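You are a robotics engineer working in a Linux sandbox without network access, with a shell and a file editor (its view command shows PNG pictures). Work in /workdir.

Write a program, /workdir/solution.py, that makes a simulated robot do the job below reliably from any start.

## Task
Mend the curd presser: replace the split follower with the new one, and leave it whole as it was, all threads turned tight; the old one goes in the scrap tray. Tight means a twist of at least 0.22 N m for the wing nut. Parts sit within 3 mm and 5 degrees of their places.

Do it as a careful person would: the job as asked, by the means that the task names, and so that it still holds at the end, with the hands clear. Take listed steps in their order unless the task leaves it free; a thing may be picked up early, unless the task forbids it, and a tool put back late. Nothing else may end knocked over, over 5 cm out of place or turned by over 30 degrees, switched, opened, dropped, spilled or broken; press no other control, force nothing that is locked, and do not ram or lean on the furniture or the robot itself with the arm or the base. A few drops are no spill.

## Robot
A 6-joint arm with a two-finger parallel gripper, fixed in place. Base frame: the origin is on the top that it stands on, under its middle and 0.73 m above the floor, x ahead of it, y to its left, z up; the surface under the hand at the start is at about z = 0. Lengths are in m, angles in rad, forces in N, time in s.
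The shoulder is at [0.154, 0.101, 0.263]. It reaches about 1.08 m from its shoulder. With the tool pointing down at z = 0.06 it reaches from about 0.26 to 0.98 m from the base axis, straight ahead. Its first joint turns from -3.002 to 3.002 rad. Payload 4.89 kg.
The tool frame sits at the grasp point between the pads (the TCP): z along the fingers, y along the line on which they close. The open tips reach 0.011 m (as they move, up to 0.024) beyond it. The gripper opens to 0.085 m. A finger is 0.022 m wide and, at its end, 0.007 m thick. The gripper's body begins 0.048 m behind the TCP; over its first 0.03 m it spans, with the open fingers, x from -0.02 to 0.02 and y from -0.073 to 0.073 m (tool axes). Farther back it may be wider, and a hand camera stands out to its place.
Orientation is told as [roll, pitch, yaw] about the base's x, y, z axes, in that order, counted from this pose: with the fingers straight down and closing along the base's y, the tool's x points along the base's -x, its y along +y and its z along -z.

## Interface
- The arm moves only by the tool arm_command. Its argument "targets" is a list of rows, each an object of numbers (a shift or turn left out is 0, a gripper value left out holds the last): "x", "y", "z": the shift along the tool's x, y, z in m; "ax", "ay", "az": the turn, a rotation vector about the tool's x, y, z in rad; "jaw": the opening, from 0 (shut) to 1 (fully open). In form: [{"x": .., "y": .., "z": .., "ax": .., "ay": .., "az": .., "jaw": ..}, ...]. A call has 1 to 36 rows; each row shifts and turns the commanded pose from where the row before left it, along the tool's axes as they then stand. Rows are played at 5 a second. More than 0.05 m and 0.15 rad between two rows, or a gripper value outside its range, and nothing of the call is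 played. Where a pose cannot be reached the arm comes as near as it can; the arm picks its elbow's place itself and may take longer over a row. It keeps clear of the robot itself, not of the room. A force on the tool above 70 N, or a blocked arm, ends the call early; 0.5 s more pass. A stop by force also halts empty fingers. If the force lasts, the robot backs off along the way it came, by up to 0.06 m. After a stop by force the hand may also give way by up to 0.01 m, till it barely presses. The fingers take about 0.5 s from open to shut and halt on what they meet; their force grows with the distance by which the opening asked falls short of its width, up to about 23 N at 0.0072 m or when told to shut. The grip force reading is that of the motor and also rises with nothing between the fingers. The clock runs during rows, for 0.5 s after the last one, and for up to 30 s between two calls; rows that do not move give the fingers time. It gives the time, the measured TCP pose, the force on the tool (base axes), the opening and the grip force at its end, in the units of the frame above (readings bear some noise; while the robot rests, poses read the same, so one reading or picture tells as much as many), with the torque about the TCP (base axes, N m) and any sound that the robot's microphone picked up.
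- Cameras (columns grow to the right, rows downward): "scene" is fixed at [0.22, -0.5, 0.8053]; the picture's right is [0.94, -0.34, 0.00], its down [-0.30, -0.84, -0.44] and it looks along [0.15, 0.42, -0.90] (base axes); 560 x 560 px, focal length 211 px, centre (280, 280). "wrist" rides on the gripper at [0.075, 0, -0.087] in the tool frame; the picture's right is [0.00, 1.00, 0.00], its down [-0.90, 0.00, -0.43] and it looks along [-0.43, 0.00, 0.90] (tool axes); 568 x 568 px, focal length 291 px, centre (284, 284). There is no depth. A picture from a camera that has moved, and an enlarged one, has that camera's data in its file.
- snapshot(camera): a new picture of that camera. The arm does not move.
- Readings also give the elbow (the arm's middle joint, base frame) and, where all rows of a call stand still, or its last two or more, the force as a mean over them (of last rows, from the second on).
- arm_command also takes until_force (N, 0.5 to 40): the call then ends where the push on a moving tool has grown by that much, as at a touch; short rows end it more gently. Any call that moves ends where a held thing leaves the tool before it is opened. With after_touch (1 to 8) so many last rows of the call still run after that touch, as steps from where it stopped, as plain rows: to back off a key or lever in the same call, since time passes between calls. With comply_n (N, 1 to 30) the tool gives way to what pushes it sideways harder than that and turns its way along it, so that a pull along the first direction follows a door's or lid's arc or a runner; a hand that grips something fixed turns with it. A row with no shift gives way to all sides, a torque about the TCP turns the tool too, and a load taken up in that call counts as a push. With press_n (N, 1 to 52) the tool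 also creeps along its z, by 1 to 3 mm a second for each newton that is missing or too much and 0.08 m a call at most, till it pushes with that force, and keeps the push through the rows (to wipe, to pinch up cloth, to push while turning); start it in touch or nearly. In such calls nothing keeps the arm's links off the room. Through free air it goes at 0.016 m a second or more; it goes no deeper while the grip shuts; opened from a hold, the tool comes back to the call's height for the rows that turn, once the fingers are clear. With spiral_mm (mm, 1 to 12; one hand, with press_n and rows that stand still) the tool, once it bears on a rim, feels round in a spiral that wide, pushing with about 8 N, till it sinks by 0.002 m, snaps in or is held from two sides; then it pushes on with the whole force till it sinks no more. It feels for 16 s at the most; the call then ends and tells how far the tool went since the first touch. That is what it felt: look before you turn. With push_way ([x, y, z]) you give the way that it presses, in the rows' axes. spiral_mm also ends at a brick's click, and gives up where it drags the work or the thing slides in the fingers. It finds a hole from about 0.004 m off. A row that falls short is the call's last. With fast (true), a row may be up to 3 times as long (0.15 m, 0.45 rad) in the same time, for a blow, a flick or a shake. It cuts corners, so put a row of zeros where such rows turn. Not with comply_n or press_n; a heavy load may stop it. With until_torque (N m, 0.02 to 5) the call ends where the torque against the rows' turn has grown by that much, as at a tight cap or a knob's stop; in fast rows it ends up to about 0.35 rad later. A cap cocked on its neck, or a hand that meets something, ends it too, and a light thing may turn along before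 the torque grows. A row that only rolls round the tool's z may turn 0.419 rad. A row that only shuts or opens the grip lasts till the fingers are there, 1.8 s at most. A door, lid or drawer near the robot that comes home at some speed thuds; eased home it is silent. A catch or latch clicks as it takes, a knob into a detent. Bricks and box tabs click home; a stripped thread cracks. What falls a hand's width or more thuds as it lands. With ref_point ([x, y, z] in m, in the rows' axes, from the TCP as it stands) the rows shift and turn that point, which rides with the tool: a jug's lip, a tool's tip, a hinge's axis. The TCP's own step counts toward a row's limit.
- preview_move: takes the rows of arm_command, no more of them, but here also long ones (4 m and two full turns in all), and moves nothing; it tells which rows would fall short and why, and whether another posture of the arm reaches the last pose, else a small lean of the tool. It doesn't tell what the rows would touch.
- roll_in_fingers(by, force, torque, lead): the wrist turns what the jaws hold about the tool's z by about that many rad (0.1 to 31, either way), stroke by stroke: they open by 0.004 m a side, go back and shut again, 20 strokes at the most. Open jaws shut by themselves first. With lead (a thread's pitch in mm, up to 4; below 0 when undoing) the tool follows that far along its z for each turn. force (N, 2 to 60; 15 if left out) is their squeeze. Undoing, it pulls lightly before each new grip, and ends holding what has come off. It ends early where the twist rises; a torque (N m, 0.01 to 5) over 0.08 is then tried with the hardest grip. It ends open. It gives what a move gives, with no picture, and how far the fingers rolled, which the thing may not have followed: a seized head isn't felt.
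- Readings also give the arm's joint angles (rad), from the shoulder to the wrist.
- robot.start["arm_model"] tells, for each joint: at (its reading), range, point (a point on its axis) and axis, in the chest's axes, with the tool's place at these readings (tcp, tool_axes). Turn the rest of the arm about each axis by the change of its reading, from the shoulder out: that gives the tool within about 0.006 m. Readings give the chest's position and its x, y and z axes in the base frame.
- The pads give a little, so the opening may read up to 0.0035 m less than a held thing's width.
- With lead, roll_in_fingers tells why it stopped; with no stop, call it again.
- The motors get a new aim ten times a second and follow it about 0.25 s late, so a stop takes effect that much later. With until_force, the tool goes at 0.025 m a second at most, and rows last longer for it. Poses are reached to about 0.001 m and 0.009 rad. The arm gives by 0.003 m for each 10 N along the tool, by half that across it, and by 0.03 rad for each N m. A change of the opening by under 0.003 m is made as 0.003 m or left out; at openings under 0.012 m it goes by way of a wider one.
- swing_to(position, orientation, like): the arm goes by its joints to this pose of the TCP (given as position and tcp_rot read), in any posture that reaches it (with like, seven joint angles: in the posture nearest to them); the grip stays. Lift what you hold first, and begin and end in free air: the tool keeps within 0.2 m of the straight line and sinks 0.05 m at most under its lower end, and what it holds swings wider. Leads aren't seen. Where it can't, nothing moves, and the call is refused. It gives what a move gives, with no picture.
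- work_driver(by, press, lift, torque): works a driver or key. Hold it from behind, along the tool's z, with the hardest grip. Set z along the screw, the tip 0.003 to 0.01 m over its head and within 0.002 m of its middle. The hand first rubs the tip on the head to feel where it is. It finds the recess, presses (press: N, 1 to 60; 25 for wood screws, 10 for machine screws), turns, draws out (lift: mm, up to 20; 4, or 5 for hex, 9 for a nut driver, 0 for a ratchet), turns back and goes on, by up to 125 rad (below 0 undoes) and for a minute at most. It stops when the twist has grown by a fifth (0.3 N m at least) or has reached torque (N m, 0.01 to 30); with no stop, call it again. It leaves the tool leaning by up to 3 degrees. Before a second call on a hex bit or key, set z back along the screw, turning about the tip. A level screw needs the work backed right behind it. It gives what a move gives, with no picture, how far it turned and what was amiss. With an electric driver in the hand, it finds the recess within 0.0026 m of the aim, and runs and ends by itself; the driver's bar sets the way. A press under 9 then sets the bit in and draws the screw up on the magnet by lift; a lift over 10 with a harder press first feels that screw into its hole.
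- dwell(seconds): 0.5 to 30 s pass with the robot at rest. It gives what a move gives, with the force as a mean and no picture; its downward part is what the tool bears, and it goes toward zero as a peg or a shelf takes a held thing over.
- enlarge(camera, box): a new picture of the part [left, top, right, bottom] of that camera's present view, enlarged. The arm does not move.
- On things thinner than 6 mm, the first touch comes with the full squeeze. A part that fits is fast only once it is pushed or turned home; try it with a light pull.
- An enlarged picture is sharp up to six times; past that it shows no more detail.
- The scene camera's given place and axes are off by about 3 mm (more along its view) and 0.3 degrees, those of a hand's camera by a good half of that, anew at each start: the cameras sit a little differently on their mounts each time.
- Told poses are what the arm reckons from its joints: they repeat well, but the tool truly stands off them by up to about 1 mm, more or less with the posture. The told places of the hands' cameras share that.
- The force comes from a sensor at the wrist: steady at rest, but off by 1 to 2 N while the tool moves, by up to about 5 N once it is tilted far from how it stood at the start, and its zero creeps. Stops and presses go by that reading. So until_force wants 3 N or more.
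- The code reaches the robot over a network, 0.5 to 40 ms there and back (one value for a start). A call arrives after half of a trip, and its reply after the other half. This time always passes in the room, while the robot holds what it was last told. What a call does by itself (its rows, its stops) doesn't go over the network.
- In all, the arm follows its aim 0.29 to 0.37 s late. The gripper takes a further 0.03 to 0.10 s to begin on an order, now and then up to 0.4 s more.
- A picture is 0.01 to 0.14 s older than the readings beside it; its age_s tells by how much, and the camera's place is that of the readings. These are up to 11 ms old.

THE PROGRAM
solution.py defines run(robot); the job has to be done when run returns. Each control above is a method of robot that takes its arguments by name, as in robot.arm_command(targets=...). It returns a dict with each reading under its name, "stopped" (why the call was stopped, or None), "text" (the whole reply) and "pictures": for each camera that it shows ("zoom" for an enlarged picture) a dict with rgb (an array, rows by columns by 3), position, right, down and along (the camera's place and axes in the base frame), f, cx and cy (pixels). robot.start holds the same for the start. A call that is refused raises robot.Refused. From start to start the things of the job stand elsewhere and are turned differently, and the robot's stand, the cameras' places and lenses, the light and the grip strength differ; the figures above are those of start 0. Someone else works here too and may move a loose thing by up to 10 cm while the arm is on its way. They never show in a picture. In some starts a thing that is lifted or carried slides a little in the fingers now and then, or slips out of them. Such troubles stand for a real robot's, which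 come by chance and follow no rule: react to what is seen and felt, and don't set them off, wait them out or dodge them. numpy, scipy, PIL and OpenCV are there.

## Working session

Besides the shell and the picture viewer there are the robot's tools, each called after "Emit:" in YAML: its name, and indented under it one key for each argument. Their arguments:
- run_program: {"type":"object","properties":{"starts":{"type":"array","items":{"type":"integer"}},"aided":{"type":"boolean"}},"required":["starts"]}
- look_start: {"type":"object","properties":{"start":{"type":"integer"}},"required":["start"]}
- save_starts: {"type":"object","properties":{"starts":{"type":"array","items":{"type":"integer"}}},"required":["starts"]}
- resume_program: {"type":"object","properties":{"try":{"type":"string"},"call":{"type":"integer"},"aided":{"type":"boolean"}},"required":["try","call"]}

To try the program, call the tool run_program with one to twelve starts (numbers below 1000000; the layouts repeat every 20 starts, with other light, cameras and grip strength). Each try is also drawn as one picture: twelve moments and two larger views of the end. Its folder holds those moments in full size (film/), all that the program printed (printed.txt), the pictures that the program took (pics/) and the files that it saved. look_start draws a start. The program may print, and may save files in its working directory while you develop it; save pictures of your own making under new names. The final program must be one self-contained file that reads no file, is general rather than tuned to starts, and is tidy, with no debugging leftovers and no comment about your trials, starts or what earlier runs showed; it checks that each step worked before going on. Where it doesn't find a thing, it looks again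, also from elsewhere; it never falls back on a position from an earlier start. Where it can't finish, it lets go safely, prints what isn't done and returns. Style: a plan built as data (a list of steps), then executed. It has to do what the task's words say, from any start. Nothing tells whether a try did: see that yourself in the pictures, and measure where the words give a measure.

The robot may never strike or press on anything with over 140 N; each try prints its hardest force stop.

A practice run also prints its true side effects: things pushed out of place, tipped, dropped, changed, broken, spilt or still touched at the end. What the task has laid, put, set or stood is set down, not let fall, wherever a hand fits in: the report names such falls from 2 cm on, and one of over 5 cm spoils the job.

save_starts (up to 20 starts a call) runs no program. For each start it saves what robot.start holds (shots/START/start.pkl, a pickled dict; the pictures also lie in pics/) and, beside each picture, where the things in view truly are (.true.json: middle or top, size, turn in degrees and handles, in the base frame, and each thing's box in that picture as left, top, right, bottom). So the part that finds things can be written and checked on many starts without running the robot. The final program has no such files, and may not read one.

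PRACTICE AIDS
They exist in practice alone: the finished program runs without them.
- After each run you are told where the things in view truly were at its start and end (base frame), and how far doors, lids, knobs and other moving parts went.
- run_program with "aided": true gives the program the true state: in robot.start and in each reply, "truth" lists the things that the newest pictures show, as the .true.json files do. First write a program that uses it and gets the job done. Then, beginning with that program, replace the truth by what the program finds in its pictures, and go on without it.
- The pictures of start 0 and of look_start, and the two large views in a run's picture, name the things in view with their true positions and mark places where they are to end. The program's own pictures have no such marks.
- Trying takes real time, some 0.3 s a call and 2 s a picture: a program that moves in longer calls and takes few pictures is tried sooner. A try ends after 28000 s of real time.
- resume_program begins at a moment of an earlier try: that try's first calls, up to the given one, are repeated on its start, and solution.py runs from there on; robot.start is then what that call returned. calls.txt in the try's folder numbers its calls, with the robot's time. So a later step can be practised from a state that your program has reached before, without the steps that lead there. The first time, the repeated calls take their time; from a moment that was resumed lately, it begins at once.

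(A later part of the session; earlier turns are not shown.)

```bash
cd /workdir/dev; sed -n 275,350p p4_job.py; cat p9_dev.py; cat turns.py; cat wring.py; cat x_prof.py x_e5.py
```

```text
            else:
                hand = self.roomy_grip(part, self.find(part))
                while not self.can_descend(part, hand):
                    if hand[2, 3] > TRAVEL:
                        return
                    hand = shift(z=0.03) @ hand
            arm.travel(hand)
            if self.view_at(part, part.pose):
                return
            part.pose = at_height(part.pose, 0.0)
        raise Trouble("it does not show where it should be")

    def has_room(self, part, hand):
        """Whether the open hand can come straight down to this pose at a loose part."""
        obstacles = self.obstacles(part, part.corners()[:, 2].min())
        return all(self.arm.clears(at_height(hand, z), part.jaw, obstacles)
                   for z in np.arange(hand[2, 3], TRAVEL, 0.02))

    def can_descend(self, part, hand, *further):
        top = at_height(hand, max(hand[2, 3], min(self.arm.aim[2, 3], TRAVEL)))
        return self.has_room(part, hand) and self.arm.reaches(top, hand, *further)

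    def roomy_grip(self, part, view):
        """The hand over a loose part, turned to where camera and knuckles have room."""
        arm = self.arm
        ground = Ground(view, level(part.pose[:3, 3] * [1, 1, 0], 0), 0.25)
        for point in np.linspace(-1, 1, 11) * max(0, part.shape.corners()[:, 0].max() - 0.05):
            ground.mark(part.pose @ shift(point), 0.075, True)
        over = (*part.corners().mean(axis=0)[:2], part.corners()[:, 2].max() + 0.030)
        period = part.kind.period if upright(part.pose) else 0
        hand = arm.easy(over, heading(part.pose), period)
        hands = [hand @ turn(z=yaw) for yaw in np.arange(0, 2 * PI, period or PI / 8)]
        down = shift(z=part.grip - part.look)

        def demerit(choice):
            bulk = apply(turn(z=heading(choice)), [(-0.08, 0, 0), (0, 0.05, 0), (0, -0.05, 0)])
            return 0.005 * abs(arm.twist(choice)) - min(ground.room(bulk).min(), 0.05)

        hands = sorted((each for each in hands if abs(arm.twist(each)) < TWIST_LIMIT), key=demerit)
        return next((each for each in hands if self.can_descend(part, down @ each)), hands[0])

    def holds(self, part):
        return abs(self.arm.gap - part.width) < 4 * MM

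    def grasp(self, part):
        """Closes the fingers on a part, wherever it is by now."""
        arm = self.arm
        for _ in range(6):
            self.approach(part)
            askew = wrap(heading(part.pose) - heading(arm.aim), PI) if part.kind.period else 0
            hand = level(part.pose[:3, 3] + part.grip * UP, heading(arm.aim) + askew)
            if not (self.seated(part) or upright(part.pose) and self.can_descend(part, hand)):
                self.rescue(part)
                continue
            arm.settle(shift(z=part.look - part.grip) @ hand)
            if not arm.feel(hand, 6, 4 * MM):
                arm.settle(hand)
                arm.jaws(0.0)
                if self.holds(part):
                    part.hold = shift(z=-part.grip)
                    self.load, arm.loaded = part, True
                    return
                arm.jaws(part.jaw)
            arm.rise(part.pose[2, 3] + part.look)
        raise Trouble("the fingers do not get hold of it")

    def leaning_grips(self, part):
        """Hands that can take a toppled or hemmed-in part, those that right it best first."""
        pinch = apply(part.pose, part.pinch * UP)
        floor = part.corners()[:, 2].min()
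        square = heading(part.pose if upright(part.pose) else part.pose @ turn(y=-PI / 2))
        choices = []
        for yaw, lean, aside in itertools.product(
                np.arange(0, 2 * PI, PI / 8), np.linspace(LEANS[0], -LEANS[0], 7), (0, -6 * MM, 6 * MM)):
            corner = np.clip(FINGER_HALF * lean / -LEANS[0] + aside, -FINGER_HALF, FINGER_HALF)
            low = floor + 1.2 * MM + FINGER_HALF * abs(math.sin(lean)) - corner * math.sin(lean)


# ======================================================================== DEV ONLY
import pickle as _pickle, time as _time, traceback as _tb, builtins as _bi, os as _os, sys as _sys
_LOG = open('log.txt', 'a')
_state = {'n': 0, 'truth': None, 'job': None, 'fit': 0, 't': 0}
def _log(*a):
    _LOG.write(' '.join(str(x) for x in a) + '\n'); _LOG.flush()
def print(*a):
    _log('##', *a)
    if not str(a[0]).startswith('Done'): _bi.print(f"[{_state['t']:.0f}s]", *a)
def _p(T):
    e = Rotation.from_matrix(T[:3, :3]).as_euler('ZYX', degrees=True)
    return f"({T[0,3]*1e3:.1f} {T[1,3]*1e3:.1f} {T[2,3]*1e3:.1f} y{e[0]:.1f} p{e[1]:.1f} r{e[2]:.1f})"
def _who():
    names = [f.name for f in _tb.extract_stack() if not f.name.startswith('_') and f.name not in ('run', '<module>', 'play', 'call', '<lambda>', '<genexpr>')]
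    return '.'.join(names[-3:])
class _Robot:
    def __init__(s, r): s._r = r; s.start = r.start; s.Refused = r.Refused
    def __getattr__(s, name):
        f = getattr(s._r, name)
        def call(**kw):
            try: rep = f(**kw)
            except s._r.Refused as e:
                _log('REFUSED', name, e); raise
            _state['n'] += 1
            if rep.get('truth'): _state['truth'] = rep['truth']
            if 'position' in rep and name != 'snapshot':
                _state['t'] = rep['t']
                p = np.array(rep['position']) * 1e3; r = np.array(rep['tcp_rot']) * 1e3
                known = ('t:', 'position', 'tcp_rot', 'ft_force', 'torque:', 'finger_gap', 'grasp_force', 'joint angles', 'elbow', 'joints allow', 'chest', 'mean force', 'stopped in', 'stops so far')
                ex = ' | '.join(l for l in rep['text'].split('\n') if l and not l.startswith(known))
                o = {k: v for k, v in kw.items() if k.startswith('until')}
                _log(f"{_state['n']} t{rep['t']:.1f} {_who()} n{len(kw.get('targets', []))}{o or ''} p {p[0]:.1f} {p[1]:.1f} {p[2]:.1f} r {r[0]:.0f} {r[1]:.0f} {r[2]:.0f} j7 {rep['joint angles'][-1]:.2f} F{rep['ft_force']} Tz{rep['torque'][2]} g{rep['finger_gap']*1e3:.1f}", (rep['stopped'] or '')[:90], ex[:200])
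            else:
                _log(_state['n'], name, _who(), rep['text'][:150].replace('\n', ' ') if name == 'preview_move' else '')
            return rep
        return call
_NAMES = {id(NUT): 'nut', id(BAR): 'bar', id(FOLLOWER): 'follower', id(TRAY): 'tray', id(PRESSER): 'presser', id(MOULD): 'mould'}
_best_fit = best_fit
def best_fit(view, shape, guesses, spread, reaches, axes=np.eye(4), **kw):
    source, guesses = guesses, []
    def _tap():
        for g in source:
            guesses.append(g); yield g
    out = _best_fit(view, shape, _tap(), spread, reaches, axes, **kw)
    grade, pose = out
    _state['fit'] += 1; nm = _NAMES.get(id(shape), '?')
    if pose is None:
        _log(f"   FIT{_state['fit']} {nm} {_who()} none of {len(guesses)}")
    else:
        tr = ''
        if _state['truth']:
            c = apply(pose, (shape.corners().min(0) + shape.corners().max(0)) / 2)
            L = [t for t in _state['truth'] if 'centre' in t and nm in t['name']]
            if L:
                t = min(L, key=lambda t: np.linalg.norm(c - t['centre'])); tr = f"TRUE {[round(x*1e3) for x in t['centre'][:2]]} z{t['foot_top_z'][0]*1e3:.0f} y{t['yaw']} t{t['tilt']}"
        rel = 'inhand' + _p(inverse(axes) @ pose) if not np.allclose(axes, np.eye(4)) else ''
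        _log(f"   FIT{_state['fit']} {nm} {_who()} s{grade:.2f} of{len(guesses)} {_p(pose)} {rel} {tr}")
    _os.makedirs('fits', exist_ok=True)
    _pickle.dump(dict(n=_state['n'], focal=view.focal, centre=view.centre, camera=view.camera, solids=view.screen.solids, shape=nm, guesses=guesses, spread=spread, reaches=reaches, axes=axes, pose=pose, grade=grade, truth=_state['truth'], who=_who(),
                      png=cv2.imencode('.png', view.rgb.astype('u1')[..., ::-1])[1]), open(f"fits/{_state['fit']:03d}.pkl", 'wb'))
    return out
_calibrate = calibrate
def calibrate(views, presser):
    g, pose, c = _calibrate(views, presser)
    _log('   CAL', _p(pose), 'corr', _p(c), round(g, 2))
    return g, pose, c
_run = run
def run(robot):
    try:
        _run(_Robot(robot))
    except Exception:
        _log(_tb.format_exc()); raise
    _bi.print('end at', _state['t'], 'calls', _state['n'])
def _snap(job):
    return dict(n=_state['n'], presser=job.presser, front=job.front, mount=job.arm.mount, aim=job.arm.aim, base=job.arm.base, offset=job.arm.offset, tray=job.tray.pose,
                wrist={k: v for k, v in job.robot.start['pictures']['wrist'].items()},
                parts={k: (p.pose, p.home) for k, p in job.parts.items()})
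def _wrap_step(step, k):
    def _f(job, *a):
        step(job, *a)
        _pickle.dump(_snap(job), open(f'state_{k:02d}.pkl', 'wb'))
    return _f
PLAN[:] = [(w, _wrap_step(s, k), *r) for k, (w, s, *r) in enumerate(PLAN)]
# cumulative turn of each nut since it was put on its stud: hand's rolls, snapped to the wings' heading in the pictures
import sys,re,glob,numpy as np
for d in sorted(sum((glob.glob(f'/workdir/runs/{a}*') for a in sys.argv[1:]),[])):
    L=open(d+'/log.txt').read().split('\n'); print('==',d.split('/')[-1])
    try: i=next(k for k,l in enumerate(L) if 'Done: put the cross bar on' in l)
    except StopIteration: continue
    N=[]; j=None; roll=0; tq=None
    for l in L[i:]:
        m=re.search(r' j7 (\S+)',l)
        if m:
            j7=float(m.group(1)); g=float(re.search(r' g([0-9.]+)',l).group(1))
            if j is not None and g<25 and re.search(r'roll|wring|_profile|twist| n3 ',l): roll+=(j7-j)*57.3
            j=j7
            if g<25 and 'pause' in l: tq=re.search(r'Tz(\S+)',l).group(1)
        if 'FIT' in l and ' nut ' in l and 'check_hold' not in l and float(re.search(r' s([0-9.]+) ',l).group(1))>0.62:
            x,y,z,yaw=map(float,re.search(r'\((\S+) (\S+) (\S+) y(\S+)',l).groups())
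            if not 150<z<168: continue
            n=next((n for n in N if np.hypot(n['x']-x,n['y']-y)<20),None)
            if n is None: n=dict(x=x,y=y,yaw0=yaw,tot=0,out=[]); N.append(n); roll=0
            guess=n['tot']+roll-(25 if tq else 0); seen=n['yaw0']-yaw
            n['tot']=guess+(seen-guess+90)%180-90; roll=0
            s=f"{n['tot']-2160:.0f}:{z}"+(f"[{tq}]" if tq and n['tot']>1000 else ''); tq=None
            n['out'].append(s)
    for n in N: print('  ',' '.join(n['out']))
import sys,re,glob
for run in sys.argv[1:]:
  for d in sorted(glob.glob(f'/workdir/runs/{run}*')):
    L=open(d+'/log.txt').read().split('\n')
    try: i=next(k for k,l in enumerate(L) if 'Done: screw the far nut down' in l)
    except StopIteration: continue
    print('==',d.split('/')[-1])
    far=[l for l in L[:i] if 'FIT' in l][-1]
    print('  far run down to',re.search(r'\(\S+ \S+ (\S+)',far).group(1))
    i=next((k for k,l in enumerate(L) if 'Done: screw the near nut down' in l),len(L))
    out=[]
    for l in L[i:]:
        if 'FIT' in l and 'nut' in l:
            m=re.search(r'\(\S+ \S+ (\S+) y(\S+)',l); out.append(f'[z{m.group(1)} y{m.group(2)}]')
        elif re.search(r'tighten.wring n|wring.pause',l):
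            m=re.search(r' r \S+ \S+ (\S+) .*Tz(\S+) g(\S+)',l); out.append(f"{float(m.group(1))*0.0573:.0f}:{m.group(2)}/{m.group(3)}")
        elif 'torque grew' in l: out.append('SNUG')
        elif 'Done: tighten' in l: print('  ',' '.join(out)); out=[]
    if len(out)>3: print('  ',' '.join(out))

def _profile(job, nut, way, n, da=0.075, limit=0.6):
    arm = job.arm
    job.wind_back(nut, way); y0 = heading(nut.pose)
    arm.settle(level(nut.pose[:3, 3] + nut.grip * UP, heading(arm.aim)))
    zero = arm.torque; arm.jaws(0.0); out = []
    for k in range(n):
        arm.play([{"az": -way * da / 3}] * 3); a = arm.torque - zero; arm.pause()
        out.append(f"{a:.2f}/{arm.torque - zero:.2f}")
        if abs(arm.torque - zero) > limit or abs(arm.twist(arm.aim)) > 2.75: break
    nut.pose = level(nut.pose[:3, 3], heading(arm.hand)); arm.jaws(nut.jaw); job.view_nut(nut)
    print('way', way, ' '.join(out), 'turned', round(math.degrees(wrap(heading(nut.pose) - y0, PI))), _p(nut.pose))

def _down(job, nut, n):
    out = []
    for k in range(n):
        free = job.spin(nut, -PI); job.view_nut(nut); out.append(f"{nut.pose[2,3]*1e3:.1f}/{math.degrees(heading(nut.pose)):.0f}")
        if not free: break
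    print('free' if free else 'SNUG', ' '.join(out))
    return free

def _steps(job, a, b):
    for words, step, *names in PLAN[a:b]:
        step(job, *(job.parts[n] for n in names)); print('Done: ' + words)

def _bartop(job):
    arm = job.arm; out = []
    arm.jaws(0.0)
    for u in (-0.045, 0.045):
        hand = arm.easy(apply(job.presser, (u, 0, 0.156 + tip_reach(0) + 0.004)), heading(job.presser) + PI / 2, PI)
        arm.travel(hand); arm.settle(hand)
        arm.feel(shift(z=-0.008) @ hand, 4, 0.3 * MM)
        F = job.robot.dwell(seconds=0.5)
        out.append(f"{(F['position'][2] - tip_reach(0)) * 1e3:.2f} F{F['ft_force'][2]}")
        arm.rise(0.24)
    print('bar top', *out)


def _truth(job, name):
    job.look()
    return [t for t in _state['truth'] if t['name'] == name][0]

def _turn_to(job, part, name, want):
    arm = job.arm
    for k in range(5):
        job.approach(part)
        d = wrap(want - math.radians(_truth(job, name)['yaw']))
        if abs(d) < 0.02: break
        job.grasp(part); arm.loaded = False
        job.roll(float(np.clip(d, -2.0, 2.0))); job.release(); arm.rise(0.17)

def _run(robot):
    job = Job(robot); arm = job.arm
    far, bar, old, new = (job.parts[k] for k in ("far nut", "cross bar", "split follower", "new follower"))
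    _steps(job, 0, 6)
    x, y = job.presser[:2, 3]
    if x > 0.275 and y > -0.47:
        print('old follower to the tray and back'); job.scrap(old); job.install(old)
    else:
        print('new follower at the old yaw'); job.scrap(old); job.install(new)
        _turn_to(job, new, 'new follower', heading(job.presser)); job.install(new)
        print(_truth(job, 'new follower'))
    job.install(bar)
    job.install(far); job.run_down(far)
    job.reach_nut(far); print('far', _p(far.pose))
    _down(job, far, 9)
    _profile(job, far, -1, 16)
    arm.rise(0.24)
```

```bash
cd /workdir/dev; cat p1_vision.py
```

```text
"""Mend the curd presser: swap its split follower for the new one and close it up again.

Things are found by fitting their known shapes to the edges in the pictures. All poses are
4 x 4 matrices in the base frame, unless a name says otherwise; lengths are in metres.
"""
import contextlib
import copy
import functools
import itertools
import math

import cv2
import numpy as np
from scipy.ndimage import distance_transform_edt, gaussian_filter
from scipy.spatial import ConvexHull
from scipy.spatial.distance import cdist
from scipy.spatial.transform import Rotation

PI = math.pi
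MM = 0.001
UP = np.array([0.0, 0.0, 1.0])
QUADRANTS = ((1, 1), (-1, 1), (-1, -1), (1, -1))


class Trouble(Exception):
    """A step did not work out and cannot be put right."""


# ------------------------------------------------------------------------------------ poses

def shift(x=0.0, y=0.0, z=0.0):
    pose = np.eye(4)
    pose[:3, 3] = x, y, z
    return pose


def turn(x=0.0, y=0.0, z=0.0):
    pose = np.eye(4)
    pose[:3, :3] = Rotation.from_rotvec([x, y, z]).as_matrix()
    return pose


def nudge(six):
    """The small motion given by three shifts and a rotation vector."""
    return shift(*six[:3]) @ turn(*six[3:])


def apply(pose, points):
    return np.asarray(points) @ pose[:3, :3].T + pose[:3, 3]


def inverse(pose):
    return np.linalg.inv(pose)


def heading(pose):
    return math.atan2(pose[1, 0], pose[0, 0])


def tilt(pose):
    return math.acos(min(1.0, max(-1.0, pose[2, 2])))


def upright(pose):
    return tilt(pose) < 0.3


def wrap(angle, period=2 * PI):
    return (angle + period / 2) % period - period / 2


def level(position, yaw):
    return shift(*position) @ turn(z=yaw)


def at_height(pose, z):
    return shift(z=z - pose[2, 3]) @ pose


def first(pair):
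    return pair[0]


def apart(one, other):
    """The level distance between two poses."""
    return float(np.linalg.norm(one[:2, 3] - other[:2, 3]))


# ----------------------------------------------------------------------------------- shapes

class Shape:
    """Convex solids, and points along their edges: place, direction and the two face normals."""

    def __init__(self, solids=(), edges=(), rounded=()):
        self.solids = list(solids)
        self.edges = np.array(edges, float).reshape(-1, 4, 3)
        self.rounded = np.array(rounded, bool)
        self.planes = [np.unique(ConvexHull(s).equations.round(7), axis=0) for s in self.solids]

    def __add__(self, other):
        return Shape(self.solids + other.solids, np.concatenate([self.edges, other.edges]),
                     np.concatenate([self.rounded, other.rounded]))

    def at(self, pose):
        edges = self.edges @ pose[:3, :3].T
        edges[:, 0] += pose[:3, 3]
        return Shape([apply(pose, s) for s in self.solids], edges, self.rounded)

    def corners(self):
        return np.concatenate(self.solids)

    def hides(self, eye, points):
        """Which of the points lie in a solid or behind one, seen from the eye."""
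        hidden = np.zeros(len(points), bool)
        for planes in self.planes:
            start = planes[:, :3] @ eye + planes[:, 3] + 0.2 * MM
            end = points @ planes[:, :3].T + planes[:, 3] + 0.2 * MM
            cut = start / np.where(np.abs(start - end) < 1e-12, 1e-12, start - end)
            enter = np.where(start > 0, cut, 0.0).max(axis=1)
            leave = np.where(end > 0, cut, 1.0).min(axis=1)
            hidden |= (enter < leave) & ~((start > 0) & (end > 0)).any(axis=1)
        return hidden

    def meets(self, points, margin):
        """Whether any of the points lies within about `margin` of a solid."""
        return any(((points @ planes[:, :3].T + planes[:, 3]).max(axis=1) < margin).any()
                   for planes in self.planes)

    def visible(self, eye):
        """The points and directions of the edges that show from the eye."""
        facing = np.einsum("ijk,ik->ij", self.edges[:, 2:], eye - self.edges[:, 0]) > 0
        edges = self.edges[np.where(self.rounded, facing.sum(axis=1) == 1, facing.any(axis=1))]
        edges = edges[~self.hides(eye, edges[:, 0])]
        return edges[:, 0], edges[:, 1]


def prism(foot, top, spacing):
    """The solid between two matching polygons, with edge points about `spacing` apart."""
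    foot, top = np.array(foot, float), np.array(top, float)
    middle = (foot.mean(axis=0) + top.mean(axis=0)) / 2

    def normal(a, b, c):
        n = np.cross(b - a, c - a)
        return n / np.linalg.norm(n) * np.sign(n @ (a - middle))

    sides = [normal(foot[i - 1], foot[i], top[i]) for i in range(len(foot))]
    edges, rounded = [], []
    for i, side in enumerate(sides):
        for a, b, face in ((foot[i - 1], foot[i], normal(*foot[:3])),
                           (top[i - 1], top[i], normal(*top[:3])),
                           (foot[i - 1], top[i - 1], sides[i - 1])):
            length = np.linalg.norm(b - a)
            count = max(1, round(length / spacing))
            for part in (np.arange(count) + 0.5) / count:
                edges.append([a + part * (b - a), (b - a) / length, side, face])
                rounded.append(side @ face > 0.95)
    return Shape([np.concatenate([foot, top])], edges, rounded)


def block(length, width, low, high, spacing=1.0):
    outline = [(i * length / 2, j * width / 2, 0) for i, j in QUADRANTS]
    return prism(outline + low * UP, outline + high * UP, spacing)


def circle(radius, z, count):
    angles = np.arange(count) * 2 * PI / count
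    return np.stack([radius * np.cos(angles), radius * np.sin(angles), np.full(count, z)], axis=1)


def drum(foot_radius, top_radius, low, high, spacing, count=48):
    return prism(circle(foot_radius, low, count), circle(top_radius, high, count), spacing)


def smoothed(shape):
    """The shape with all its edges rounded, so that only its outline shows."""
    return Shape(shape.solids, shape.edges, [True] * len(shape.edges))


def pan(length, width, height, corner, flare, spacing):
    """A block with round corners that widens towards its top."""
    arc = circle(1, 0, 16)[:5]
    outline = [apply(turn(z=k * PI / 2), arc) for k in range(4)]
    middles = [(i * (length / 2 - corner), j * (width / 2 - corner), 0) for i, j in QUADRANTS]
    foot, top = (np.concatenate([way * radius + middle for way, middle in zip(outline, middles)])
                 for radius in (corner - flare, corner))
    return prism(foot, top + height * UP, spacing)


def rim(radius, z, count, facing=1):
    """The round edge of a hole in a level face."""
    edges = [[p, np.cross(UP, p) / radius, facing * UP, facing * UP]
             for p in circle(radius, z, count)]
    return Shape([], edges, [False] * count)


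def both_ends(shape):
    return shape + shape.at(turn(z=PI))


STUD_X = 0.085           # the studs stand this far from the presser's middle
STUD_TOP = 0.1745
BOARD_TOP = 0.024
BOARD_EDGE = 0.020       # the height at which its rounded edge shows
MOULD_TOP = 0.099
CURD_TOP = 0.072
BAR_FOOT = 0.138
NUT_SEAT = 0.156
THREAD = 0.0072          # how far a nut travels between its seat and the thread's start
PITCH = 0.00125
TRAY_FLOOR = 0.004

WING_OUTLINE = ((6, 9), (13, 21), (19.6, 21), (20.9, 13), (13.8, 4.2), (6, 2))
WING = prism([(x * MM, -1.9 * MM, z * MM) for x, z in WING_OUTLINE],
             [(x * MM, 1.9 * MM, z * MM) for x, z in WING_OUTLINE], 1.5 * MM)
NUT = (drum(0.009, 0.0075, 0, 0.011, 1.5 * MM, 36) + both_ends(WING)
       + rim(0.0044, 0.011, 24) + rim(0.0044, 0, 24, -1))
BAR = block(0.216, 0.036, 0, 0.018, 4 * MM) + both_ends(
    (rim(0.0053, 0.018, 20) + rim(0.0053, 0, 20, -1)).at(shift(STUD_X)))
FOLLOWER = smoothed(drum(0.0499, 0.0499, 0.001, 0.0125, 5 * MM, 64)
                    + drum(0.0176, 0.0176, 0.012, 0.0655, 5 * MM))
TRAY = smoothed(pan(0.1685, 0.1485, 0.029, 0.012, 0.002, 8 * MM))
STUD = drum(0.004, 0.004, BOARD_TOP, STUD_TOP - 0.003, 8 * MM, 20) + drum(
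    0.0033, 0.0031, STUD_TOP - 0.003, STUD_TOP, 3 * MM, 20)
STUDS = both_ends(STUD.at(shift(STUD_X)))
MOULD = drum(0.055, 0.055, BOARD_TOP, MOULD_TOP, 6 * MM, 64) + rim(0.052, MOULD_TOP, 64)
MOULD_WALL = sum((block(0.004, 0.022, BOARD_TOP, MOULD_TOP + MM).at(turn(z=k * PI / 8) @ shift(0.0535))
                  for k in range(16)), Shape())
BOARD = block(0.230, 0.150, 0, BOARD_EDGE, 5 * MM)
PRESSER = (BOARD + STUDS + MOULD + BAR.at(shift(z=BAR_FOOT))
           + both_ends(NUT.at(shift(STUD_X, 0, NUT_SEAT))))

FINGER_HALF = 0.011      # half a finger's width
FULL_GAP = 0.085


def tip_reach(gap):
    """How far the fingertips reach beyond the TCP at this opening."""
    return math.sqrt(0.057 ** 2 - (gap / 2 - 0.0052) ** 2) - 0.033


def gripper(gap):
    """Blocks, in the hand's frame, that cover what the gripper hides from its camera."""
    tip = -tip_reach(gap)
    finger = block(0.025, 0.017, tip - MM, tip + 0.045).at(shift(y=gap / 2 + 0.0075))
    link = block(0.040, 0.060, tip + 0.036, 0.090).at(shift(y=gap / 2 + 0.026))
    return both_ends(finger + link) + block(0.046, 0.150, 0.046, 0.150)


@functools.lru_cache
def whole_hand(opening):
    """The gripper at this opening, with its camera and the wrist."""
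    return (gripper(opening * FULL_GAP) + block(0.155, 0.040, 0.083, 0.130).at(shift(-0.022))
            + drum(0.042, 0.042, 0.078, 0.240, 1.0, 12))


# --------------------------------------------------------------------------------- pictures

def told_camera(picture):
    axes = np.column_stack([picture["right"], picture["down"], picture["along"]])
    camera = shift(*picture["position"])
    camera[:3, :3] = Rotation.from_matrix(axes).as_matrix()
    return camera


class View:
    """A picture, the pose of its camera, and the solids that stand in its way."""

    def __init__(self, picture, camera=None, screen=Shape()):
        self.rgb = np.asarray(picture["rgb"], np.float32)[..., :3]
        self.focal = picture["f"]
        self.centre = np.array([picture["cx"], picture["cy"]]) - 0.5
        self.told = self.camera = told_camera(picture) if camera is None else camera
        self.screen = screen
        self.smooth = cv2.GaussianBlur(self.rgb, (0, 0), 0.8)
        self.tone = np.log(self.smooth + 25.0)

    @property
    def eye(self):
        return self.camera[:3, 3]

    def project(self, points, camera=None):
        camera = self.camera if camera is None else camera
        local = (np.asarray(points) - camera[:3, 3]) @ camera[:3, :3]
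        return self.centre + self.focal * local[..., :2] / np.maximum(local[..., 2:], 1e-3)

    def ground(self, pixel, z):
        """Where the ray through a pixel meets the height z; None if it does not."""
        ray = self.camera[:3, :3] @ np.append((np.asarray(pixel) - self.centre) / self.focal, 1)
        return self.eye + ray * (z - self.eye[2]) / ray[2] if ray[2] < -0.05 else None

    def scale(self, point):
        """Pixels for each metre at this point."""
        return self.focal / max(0.02, (point - self.eye) @ self.camera[:3, 2])

    def shows(self, points, margin=3):
        pixels = self.project(points)
        inside = (pixels > margin) & (pixels < np.array(self.rgb.shape[1::-1]) - 1 - margin)
        return inside.all(axis=1) & ~self.screen.hides(self.eye, points)

    def tinted(self, tint):
        """The same view, with edges only where `tint(rgb)` changes."""
        view = copy.copy(self)
        view.tone = np.repeat(tint(self.smooth)[..., None], 3, axis=2)
        return view

    def paint(self, likeness, unknown):
        """The picture's `likeness`, with the value `unknown` where the screen hides the scene."""
        height, width = likeness.shape
        pixels = np.stack(np.meshgrid(np.arange(2, width, 4), np.arange(2, height, 4)), axis=-1)
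        rays = np.insert((pixels.reshape(-1, 2) - self.centre) / self.focal, 2, 1, axis=1)
        hidden = self.screen.hides(self.eye, apply(self.camera, rays)).reshape(pixels.shape[:2])
        hidden = cv2.resize(hidden.astype(np.uint8), (width, height), interpolation=cv2.INTER_NEAREST)
        return np.where(hidden, np.float32(unknown), likeness.astype(np.float32))


def sample(image, pixels):
    pixels = pixels.astype(np.float32)
    return cv2.remap(image, pixels[..., 0], pixels[..., 1], cv2.INTER_LINEAR,
                     borderMode=cv2.BORDER_REPLICATE)


def match_edges(view, shape, pose, reach):
    """Looks across each visible edge, up to `reach` metres, for the picture's own edge.

    Gives the edge points (in the shape's frame), their normals in the picture, the pixels
    found and a weight, which is 0 where there was no edge to be seen.
    """
    points, directions = shape.visible(apply(inverse(pose), view.eye))
    shown = view.shows(apply(pose, points))
    points, directions = points[shown], directions[shown]
    if not len(points):
        return points, np.zeros((0, 2)), np.zeros((0, 2)), np.zeros(0)
    pixels = view.project(apply(pose, points))
    along = view.project(apply(pose, points + 1e-4 * directions)) - pixels
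    along /= np.linalg.norm(along, axis=1, keepdims=True) + 1e-12
    across = along[:, ::-1] * [1, -1]
    span = int(np.clip(reach * view.scale(pose[:3, 3]), 3, 60))
    steps = np.arange(-span - 2, span + 3)
    lines = pixels[:, None] + steps[:, None] * across[:, None]
    profile = sum(sample(view.tone, lines + k * along[:, None]) for k in (-1.5, 0, 1.5)) / 3
    slope = np.linalg.norm(profile[:, 2:] - profile[:, :-2], axis=2) / 2
    inner = slope[:, 1:-1]
    peaks = (inner >= slope[:, :-2]) & (inner > slope[:, 2:])
    nearness = np.exp(-1.5 * (steps[2:-2] / span) ** 2)
    best = np.argmax(peaks * np.sqrt(inner) * nearness, axis=1)
    rows = np.arange(len(best))
    left, peak, right = (slope[rows, best + k] for k in range(3))
    offset = best - span + np.clip(0.5 * (left - right) / (left - 2 * peak + right - 1e-9), -1, 1)
    weight = np.clip((peak - 0.02) / 0.06, 0, 1) * peaks[rows, best]
    return points, across, pixels + offset[:, None] * across, weight


def adjust(views, shape, model, spread, reaches, start=0.0):
    """Fits the numbers of `model(numbers, view) -> (pose, camera)` to the views' edges.

    `spread` tells how far each number may be expected from 0; `reaches` narrows the search.
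    """
    spread = np.array(spread, float)
    unit = np.eye(len(spread))
    scaled = start / np.where(spread > 0, spread, np.inf)
    for reach in np.repeat(reaches, 2):
        misses, slopes, weights, slacks = [], [], [], []
        for view in views:
            pose, view.camera = model(scaled * spread, view)
            points, across, found, weight = match_edges(view, shape, pose, reach)
            tried = [model((scaled + step) * spread, view) for step in (0, *(0.01 * unit))]
            miss = np.array([((view.project(apply(there, points), camera) - found) * across).sum(1)
                             for there, camera in tried])
            misses.append(miss[0])
            slopes.append((miss[1:] - miss[0]).T / 0.01)
            weights.append(weight)
            slacks.append(np.full(len(weight), max(0.6, 0.4 * reach * view.scale(pose[:3, 3]))))
        miss, slope, weight, slack = map(np.concatenate, (misses, slopes, weights, slacks))
        step = np.zeros(len(spread))
        for _ in range(6):
            trust = weight / (slack ** 2 + (miss + slope @ step) ** 2)
            step = -np.linalg.solve(slope.T * trust @ slope + unit, slope.T * trust @ miss + scaled)
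        scaled += step
    return scaled * spread


LIKELY, BELIEVED, SURE = 0.50, 0.62, 0.80    # grades of support


def support(view, shape, pose):
    """The share of the shape's visible edges that lie on an edge of the picture."""
    points, across, found, weight = match_edges(view, shape, pose, 0)
    if len(points) < 25:
        return 0.0
    pixels, scale = view.project(apply(pose, points)), view.scale(pose[:3, 3])
    miss = np.abs(((pixels - found) * across).sum(axis=1))
    crowding = (cdist(pixels, pixels) < MM * scale).sum(axis=1)
    good = np.minimum(1, 2 * weight) * (miss < np.clip(0.5 * MM * scale, 1.2, 2.5))
    return float(np.average(good, weights=1 / crowding))


def fit(view, shape, pose, spread, reaches, axes=np.eye(4)):
    """Refines a pose; `spread` holds its three shifts and three turns along `axes`."""
    pivot = axes.copy()
    pivot[:3, 3] = apply(pose, shape.corners().mean(axis=0))
    rest = inverse(pivot) @ pose

    def model(six, seen):
        return pivot @ nudge(six) @ rest, seen.camera

    return model(adjust([view], shape, model, spread, reaches), view)[0]


def best_fit(view, shape, guesses, spread, reaches, axes=np.eye(4)):
    """Refines guesses until one fits very well; gives the best one's support and pose."""
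    best = 0.0, None
    for guess in guesses:
        pose = fit(view, shape, guess, spread, reaches, axes)
        best = max(best, (support(view, shape, pose), pose), key=first)
        if best[0] > SURE:
            break
    return best


def calibrate(views, presser):
    """Fits the presser's pose and the hand camera's mount to views from several sides.

    Gives the fit's support, the pose and the mount's correction.
    """
    def model(numbers, view):
        return (presser @ shift(*numbers[:2]) @ turn(z=numbers[2]), view.told @ nudge(numbers[3:]))

    def grade(numbers):
        for view in views:
            pose, view.camera = model(numbers, view)
        return np.mean([support(view, PRESSER, pose) for view in views])

    spread = [0.01, 0.01, 0.05, 2 * MM, 2 * MM, 3 * MM, 0.004, 0.004, 0.004]
    bare = BOARD + MOULD + BAR.at(shift(z=BAR_FOOT))
    best = np.zeros(len(spread))
    for number in (5, 0, 4, 3, 1, 5):
        starts = [best + step * np.eye(len(spread))[number] for step in (-3 * MM, 3 * MM)]
        rough = [adjust(views, bare, model, spread,
                        (8 * MM, 5 * MM, 3 * MM), start) for start in starts]
        fine = [adjust(views, PRESSER, model, spread, (3 * MM, 2 * MM, 1.5 * MM, MM), start)
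                for start in rough]
        best = max([best] + fine, key=grade)
    return grade(best), model(best, views[0])[0], nudge(best[3:])
```

```bash
cd /workdir/dev; cat p2_seek.py; cat x_drops.py; ls ../runs | tail -20
```

```text
# ---------------------------------------------------------------------------------- colours

def ramp(values, low, high):
    return np.clip((values - low) / (high - low), 0, 1)


def warmth(rgb):
    return (rgb[..., 0] - rgb[..., 2]) / (rgb.sum(axis=-1) + 30)


def redness(rgb):
    return (rgb[..., 0] - rgb[..., 1]) / (rgb.sum(axis=-1) + 30)


def red(rgb):
    return ramp(redness(rgb), 0.24, 0.36)


def brown(rgb):
    """How much a colour is like wood or brass, as against the blue bench and the red tray."""
    return ramp(warmth(rgb), 0.04, 0.14) * (1 - red(rgb))


def look_up(image, pixels, outside=0.0):
    columns, rows = np.moveaxis(np.rint(np.clip(pixels, -1, 1e4)).astype(int), -1, 0)
    inside = (columns >= 0) & (columns < image.shape[1]) & (rows >= 0) & (rows < image.shape[0])
    return np.where(inside, image[rows * inside, columns * inside], outside)


def lattice(centre, radius, step):
    line = np.arange(-radius, radius + step / 2, step)
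    x, y = np.meshgrid(centre[0] + line, centre[1] + line)
    return np.stack([x, y, np.zeros_like(x)], axis=-1)


class Kind:
    """What a thing looks like.

    `period` is the turn after which it looks the same (0: round), `margin` the band of ground
    that should show round it, and `toppled` holds the tips and rolls at which it can lie.
    """

    def __init__(self, shape, colour, period, margin, toppled=(), coloured=None, by_colour=False):
        self.shape, self.colour, self.period, self.margin = shape, colour, period, margin
        self.by_colour = by_colour
        self.rests = [np.eye(4)] + [self.lying(*angles) for angles in toppled]
        mixes = np.random.default_rng(0)
        self.inner = np.concatenate([
            mixes.dirichlet(np.full(len(solid), 1.5 / len(solid)), 24) @ solid
            for solid in (coloured or shape).solids])

    def lying(self, tip, roll):
        pose = turn(y=math.radians(roll)) @ turn(x=math.radians(tip))
        corners = apply(pose, self.shape.corners())
        return shift(*-corners.mean(axis=0)[:2], -corners[:, 2].min()) @ pose

    def surround(self, rest):
        """Evenly spaced points on the ground round the thing, when it lies in the pose `rest`."""
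        corners = apply(rest, self.shape.corners())
        ways = circle(1, 0, 72)
        ring = corners[np.argmax(corners @ ways.T, axis=0)] + self.margin * ways
        ring[:, 2] = corners[:, 2].min()
        ring = np.concatenate([ring, ring[:1]])
        way = np.cumsum(np.linalg.norm(np.diff(ring, axis=0, prepend=ring[:1]), axis=1))
        stops = np.linspace(0, way[-1], 48, endpoint=False)
        return np.stack([np.interp(stops, way, column) for column in ring.T], axis=1)

    def places(self, centre, radius):
        """Points on the bench round `centre`, close enough together to find the thing."""
        return lattice(centre, radius, self.margin / 3).reshape(-1, 3)

    def spread(self, across, turned):
        """How far a thing that stands on a known level may be off its guessed pose."""
        return across, across, 0, 0, 0, turned


PRESSER_KIND = Kind(PRESSER, brown, PI, 0.025, coloured=BAR.at(shift(z=BAR_FOOT)) + both_ends(
    block(0.050, 0.150, 0, BOARD_EDGE).at(shift(0.090))))
TRAY_KIND = Kind(TRAY, red, PI, 0.012, by_colour=True, coloured=both_ends(
    block(0.004, 0.130, 0.02, 0.028).at(shift(0.080))
    + block(0.150, 0.004, 0.02, 0.028).at(shift(y=0.070))))
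FOLLOWER_KIND = Kind(FOLLOWER, brown, 0, 0.012, toppled=[(121, 0)])
BAR_KIND = Kind(BAR, brown, PI, 0.012)
NUT_KIND = Kind(NUT, brown, PI, 0.007, toppled=[(125, 0), (92, 19), (92, -19)])


def best_places(kind, places, rest, score, least, count):
    """The poses among `places` with the highest `score(turned rest)`, well apart from each other."""
    period = kind.period if upright(rest) else 2 * PI
    yaws = np.arange(0, period, PI / 18) if period else [0.0]
    scores = np.array([score(turn(z=yaw)) for yaw in yaws])
    found = []
    while len(found) < count and scores.size and scores.max() > least:
        row, column = np.unravel_index(scores.argmax(), scores.shape)
        found.append(level(places[column], yaws[row]) @ rest)
        alike = np.abs(wrap(np.subtract(yaws, yaws[row]))) < PI / 2 if period > PI else slice(None)
        scores[alike] *= np.linalg.norm(places - places[column], axis=1) > 3 * kind.margin
    return found


def seek(view, kind, places, rest=np.eye(4), count=5):
    """The likeliest poses of a thing among `places`, by its colour and that of the ground."""
    likeness = view.paint(kind.colour(view.smooth), 0.5)
    inner, outer = apply(rest, kind.inner), kind.surround(rest)

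    def share(points):
        return look_up(likeness, view.project(places[:, None] + points), 0.5).mean(axis=1)

    def score(turned):
        return share(apply(turned, inner)) * (1 - share(apply(turned, outer)))

    near = cv2.dilate(likeness, np.ones((7, 7), np.uint8))
    places = places[look_up(near, view.project(places + [0, 0, np.median(inner[:, 2])])) > 0.6]
    places = places[share(outer[::4]) < 0.7]
    return best_places(kind, places, rest, score, 0.45, count)


def seek_edges(view, kind, places, rest, count=2):
    """The likeliest poses of a thing among a few `places`, by its edges alone."""
    middle = places.mean(axis=0)
    across, down = (cv2.Sobel(view.tone, cv2.CV_32F, *order) / 8 for order in ((1, 0), (0, 1)))
    field = ((down - 1j * across) ** 2).sum(axis=2)      # its angle is twice the edge's
    field *= view.paint(ramp(np.abs(field) ** 0.5, 0.015, 0.05), 0) / (np.abs(field) + 1e-9)
    blur = kind.margin / 7 * view.scale(middle)
    field = gaussian_filter(field, blur)

    def score(turned):
        pose = shift(*middle) @ turned @ rest
        points, ways = kind.shape.visible(apply(inverse(pose), view.eye))
        pixels = view.project(apply(pose, points))
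        _, few = np.unique(pixels // (2.5 * blur), axis=0, return_index=True)
        ways = view.project(apply(pose, points + MM * ways))[few] - pixels[few]
        ways = np.exp(2j * np.arctan2(ways[:, 1], ways[:, 0]))
        found = look_up(field, view.project(places[:, None] + apply(turned @ rest, points[few])))
        lengthwise = (ways / ways.sum()).real > 0
        return np.minimum(*((found / ways).real @ group / max(1, group.sum())
                            for group in (lengthwise, ~lengthwise)))

    return best_places(kind, places, rest, score, 0.02, count)


def sight(view, kind, places, taken=()):
    """A thing's support and pose among `places`, but not at a `taken` pose."""
    seekers = [seek, seek_edges] if len(places) < 5000 else [seek]
    guesses = (pose for seeker in seekers for rest in kind.rests
               for pose in seeker(view, kind, places, rest)
               if all(np.linalg.norm((pose - other)[:3, 3]) > 0.018 for other in taken))
    return best_fit(view.tinted(kind.colour) if kind.by_colour else view, kind.shape, guesses,
                    kind.spread(kind.margin, 0.2), kind.margin * np.array([0.6, 0.4, 0.2, 0.1]))


class Ground:
    """A map of the bare bench round a place, from one picture; x and y follow `frame`."""

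    STEP = 0.005

    def __init__(self, view, frame, radius):
        self.frame, self.radius = frame, radius
        self.cells = lattice((0, 0), radius, self.STEP)
        blurred = cv2.GaussianBlur(view.rgb, (0, 0), 2.0)
        pixels = view.project(apply(frame, self.cells))
        warm = look_up(view.paint(warmth(blurred), np.nan), pixels, np.nan)
        light = look_up(blurred.sum(axis=-1), pixels)
        warm -= np.nanpercentile(warm, 30)
        light /= np.median(light[np.abs(warm) < 0.03])
        self.bare = (warm < np.where(light > 1.7, 0.07, 0.12)) & (light > 0.3)

    def mark(self, pose, radius, bare):
        place = apply(inverse(self.frame), pose[:3, 3])
        self.bare[np.linalg.norm((self.cells - place)[..., :2], axis=-1) < radius] = bare

    def room(self, points):
        """How far each point, given in the map's frame, is from all that is not bare."""
        distances = distance_transform_edt(self.bare) * self.STEP
        return look_up(distances, (points[..., :2] + self.radius) / self.STEP)

# deliberate drops for practising the recovery
_DROP = dict(rate=0.022, kinds=None, rng=None, job=None, tell=False)
_Job_init = Job.__init__
def _init(self, robot):
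    _Job_init(self, robot); _DROP['job'] = self
    _DROP['rng'] = np.random.default_rng(int(_time.time() * 1000) % 2**31)
Job.__init__ = _init
_play = Arm.play
def _dplay(self, rows, **options):
    job = _DROP['job']
    if self.loaded and not options and job.load is not None and 'x' in rows[0]:
        name = [n for n, p in job.parts.items() if p is job.load][0]
        rate = _DROP['rate'] * (_DROP['kinds'] or {}).get(name.split()[-1], 1)
        hits = np.nonzero(_DROP['rng'].random(len(rows)) < rate)[0]
        if len(hits):
            k = hits[0]
            part = [dict(r) for r in rows[:k + 2]]; part[k]['jaw'] = 0.85
            self.loaded = False
            _play(self, part)
            rel = apply(inverse(job.presser), self.hand[:3, 3]) * 1e3
            print(f"DROP {name} at rel {rel.round().tolist()} in {_who()}")
            self.pause()
            self.loaded = True; _DROP['tell'] = name.split()[-1]
            self.aim = self.hand; self.loaded = False
            raise Slipped()
    return _play(self, rows, **options)
Arm.play = _dplay
_look = Job.look
def _dlook(self, *a, **k):
    v = _look(self, *a, **k)
    if _DROP['tell'] and _state['truth']:
        L = [t for t in _state['truth'] if _DROP['tell'] in t['name'] and 'centre' in t]
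        _log('   LANDED', [(t['name'], (apply(inverse(self.presser), t['centre']) * 1e3).round().tolist(), 'foot', round(t['foot_top_z'][0] * 1e3), 'tilt', t['tilt']) for t in L])
        _DROP['tell'] = False
    return v
Job.look = _dlook
_print1 = print
def print(*a):
    if 'slipped' in str(a[0]) or 'DROP' in str(a[0]) or 'Not done' in str(a[0]): _log('##', *a)
    else: _print1(*a)
019_start33
019_start35
019_start38
019_start51
020_start20
021_start20
022_start20
023_start20
024_start20
024_start29
025_start20
025_start29
025_start35
026_start2
027_start20
027_start29
027_start35
027_start38
028_start20
028_start35
```

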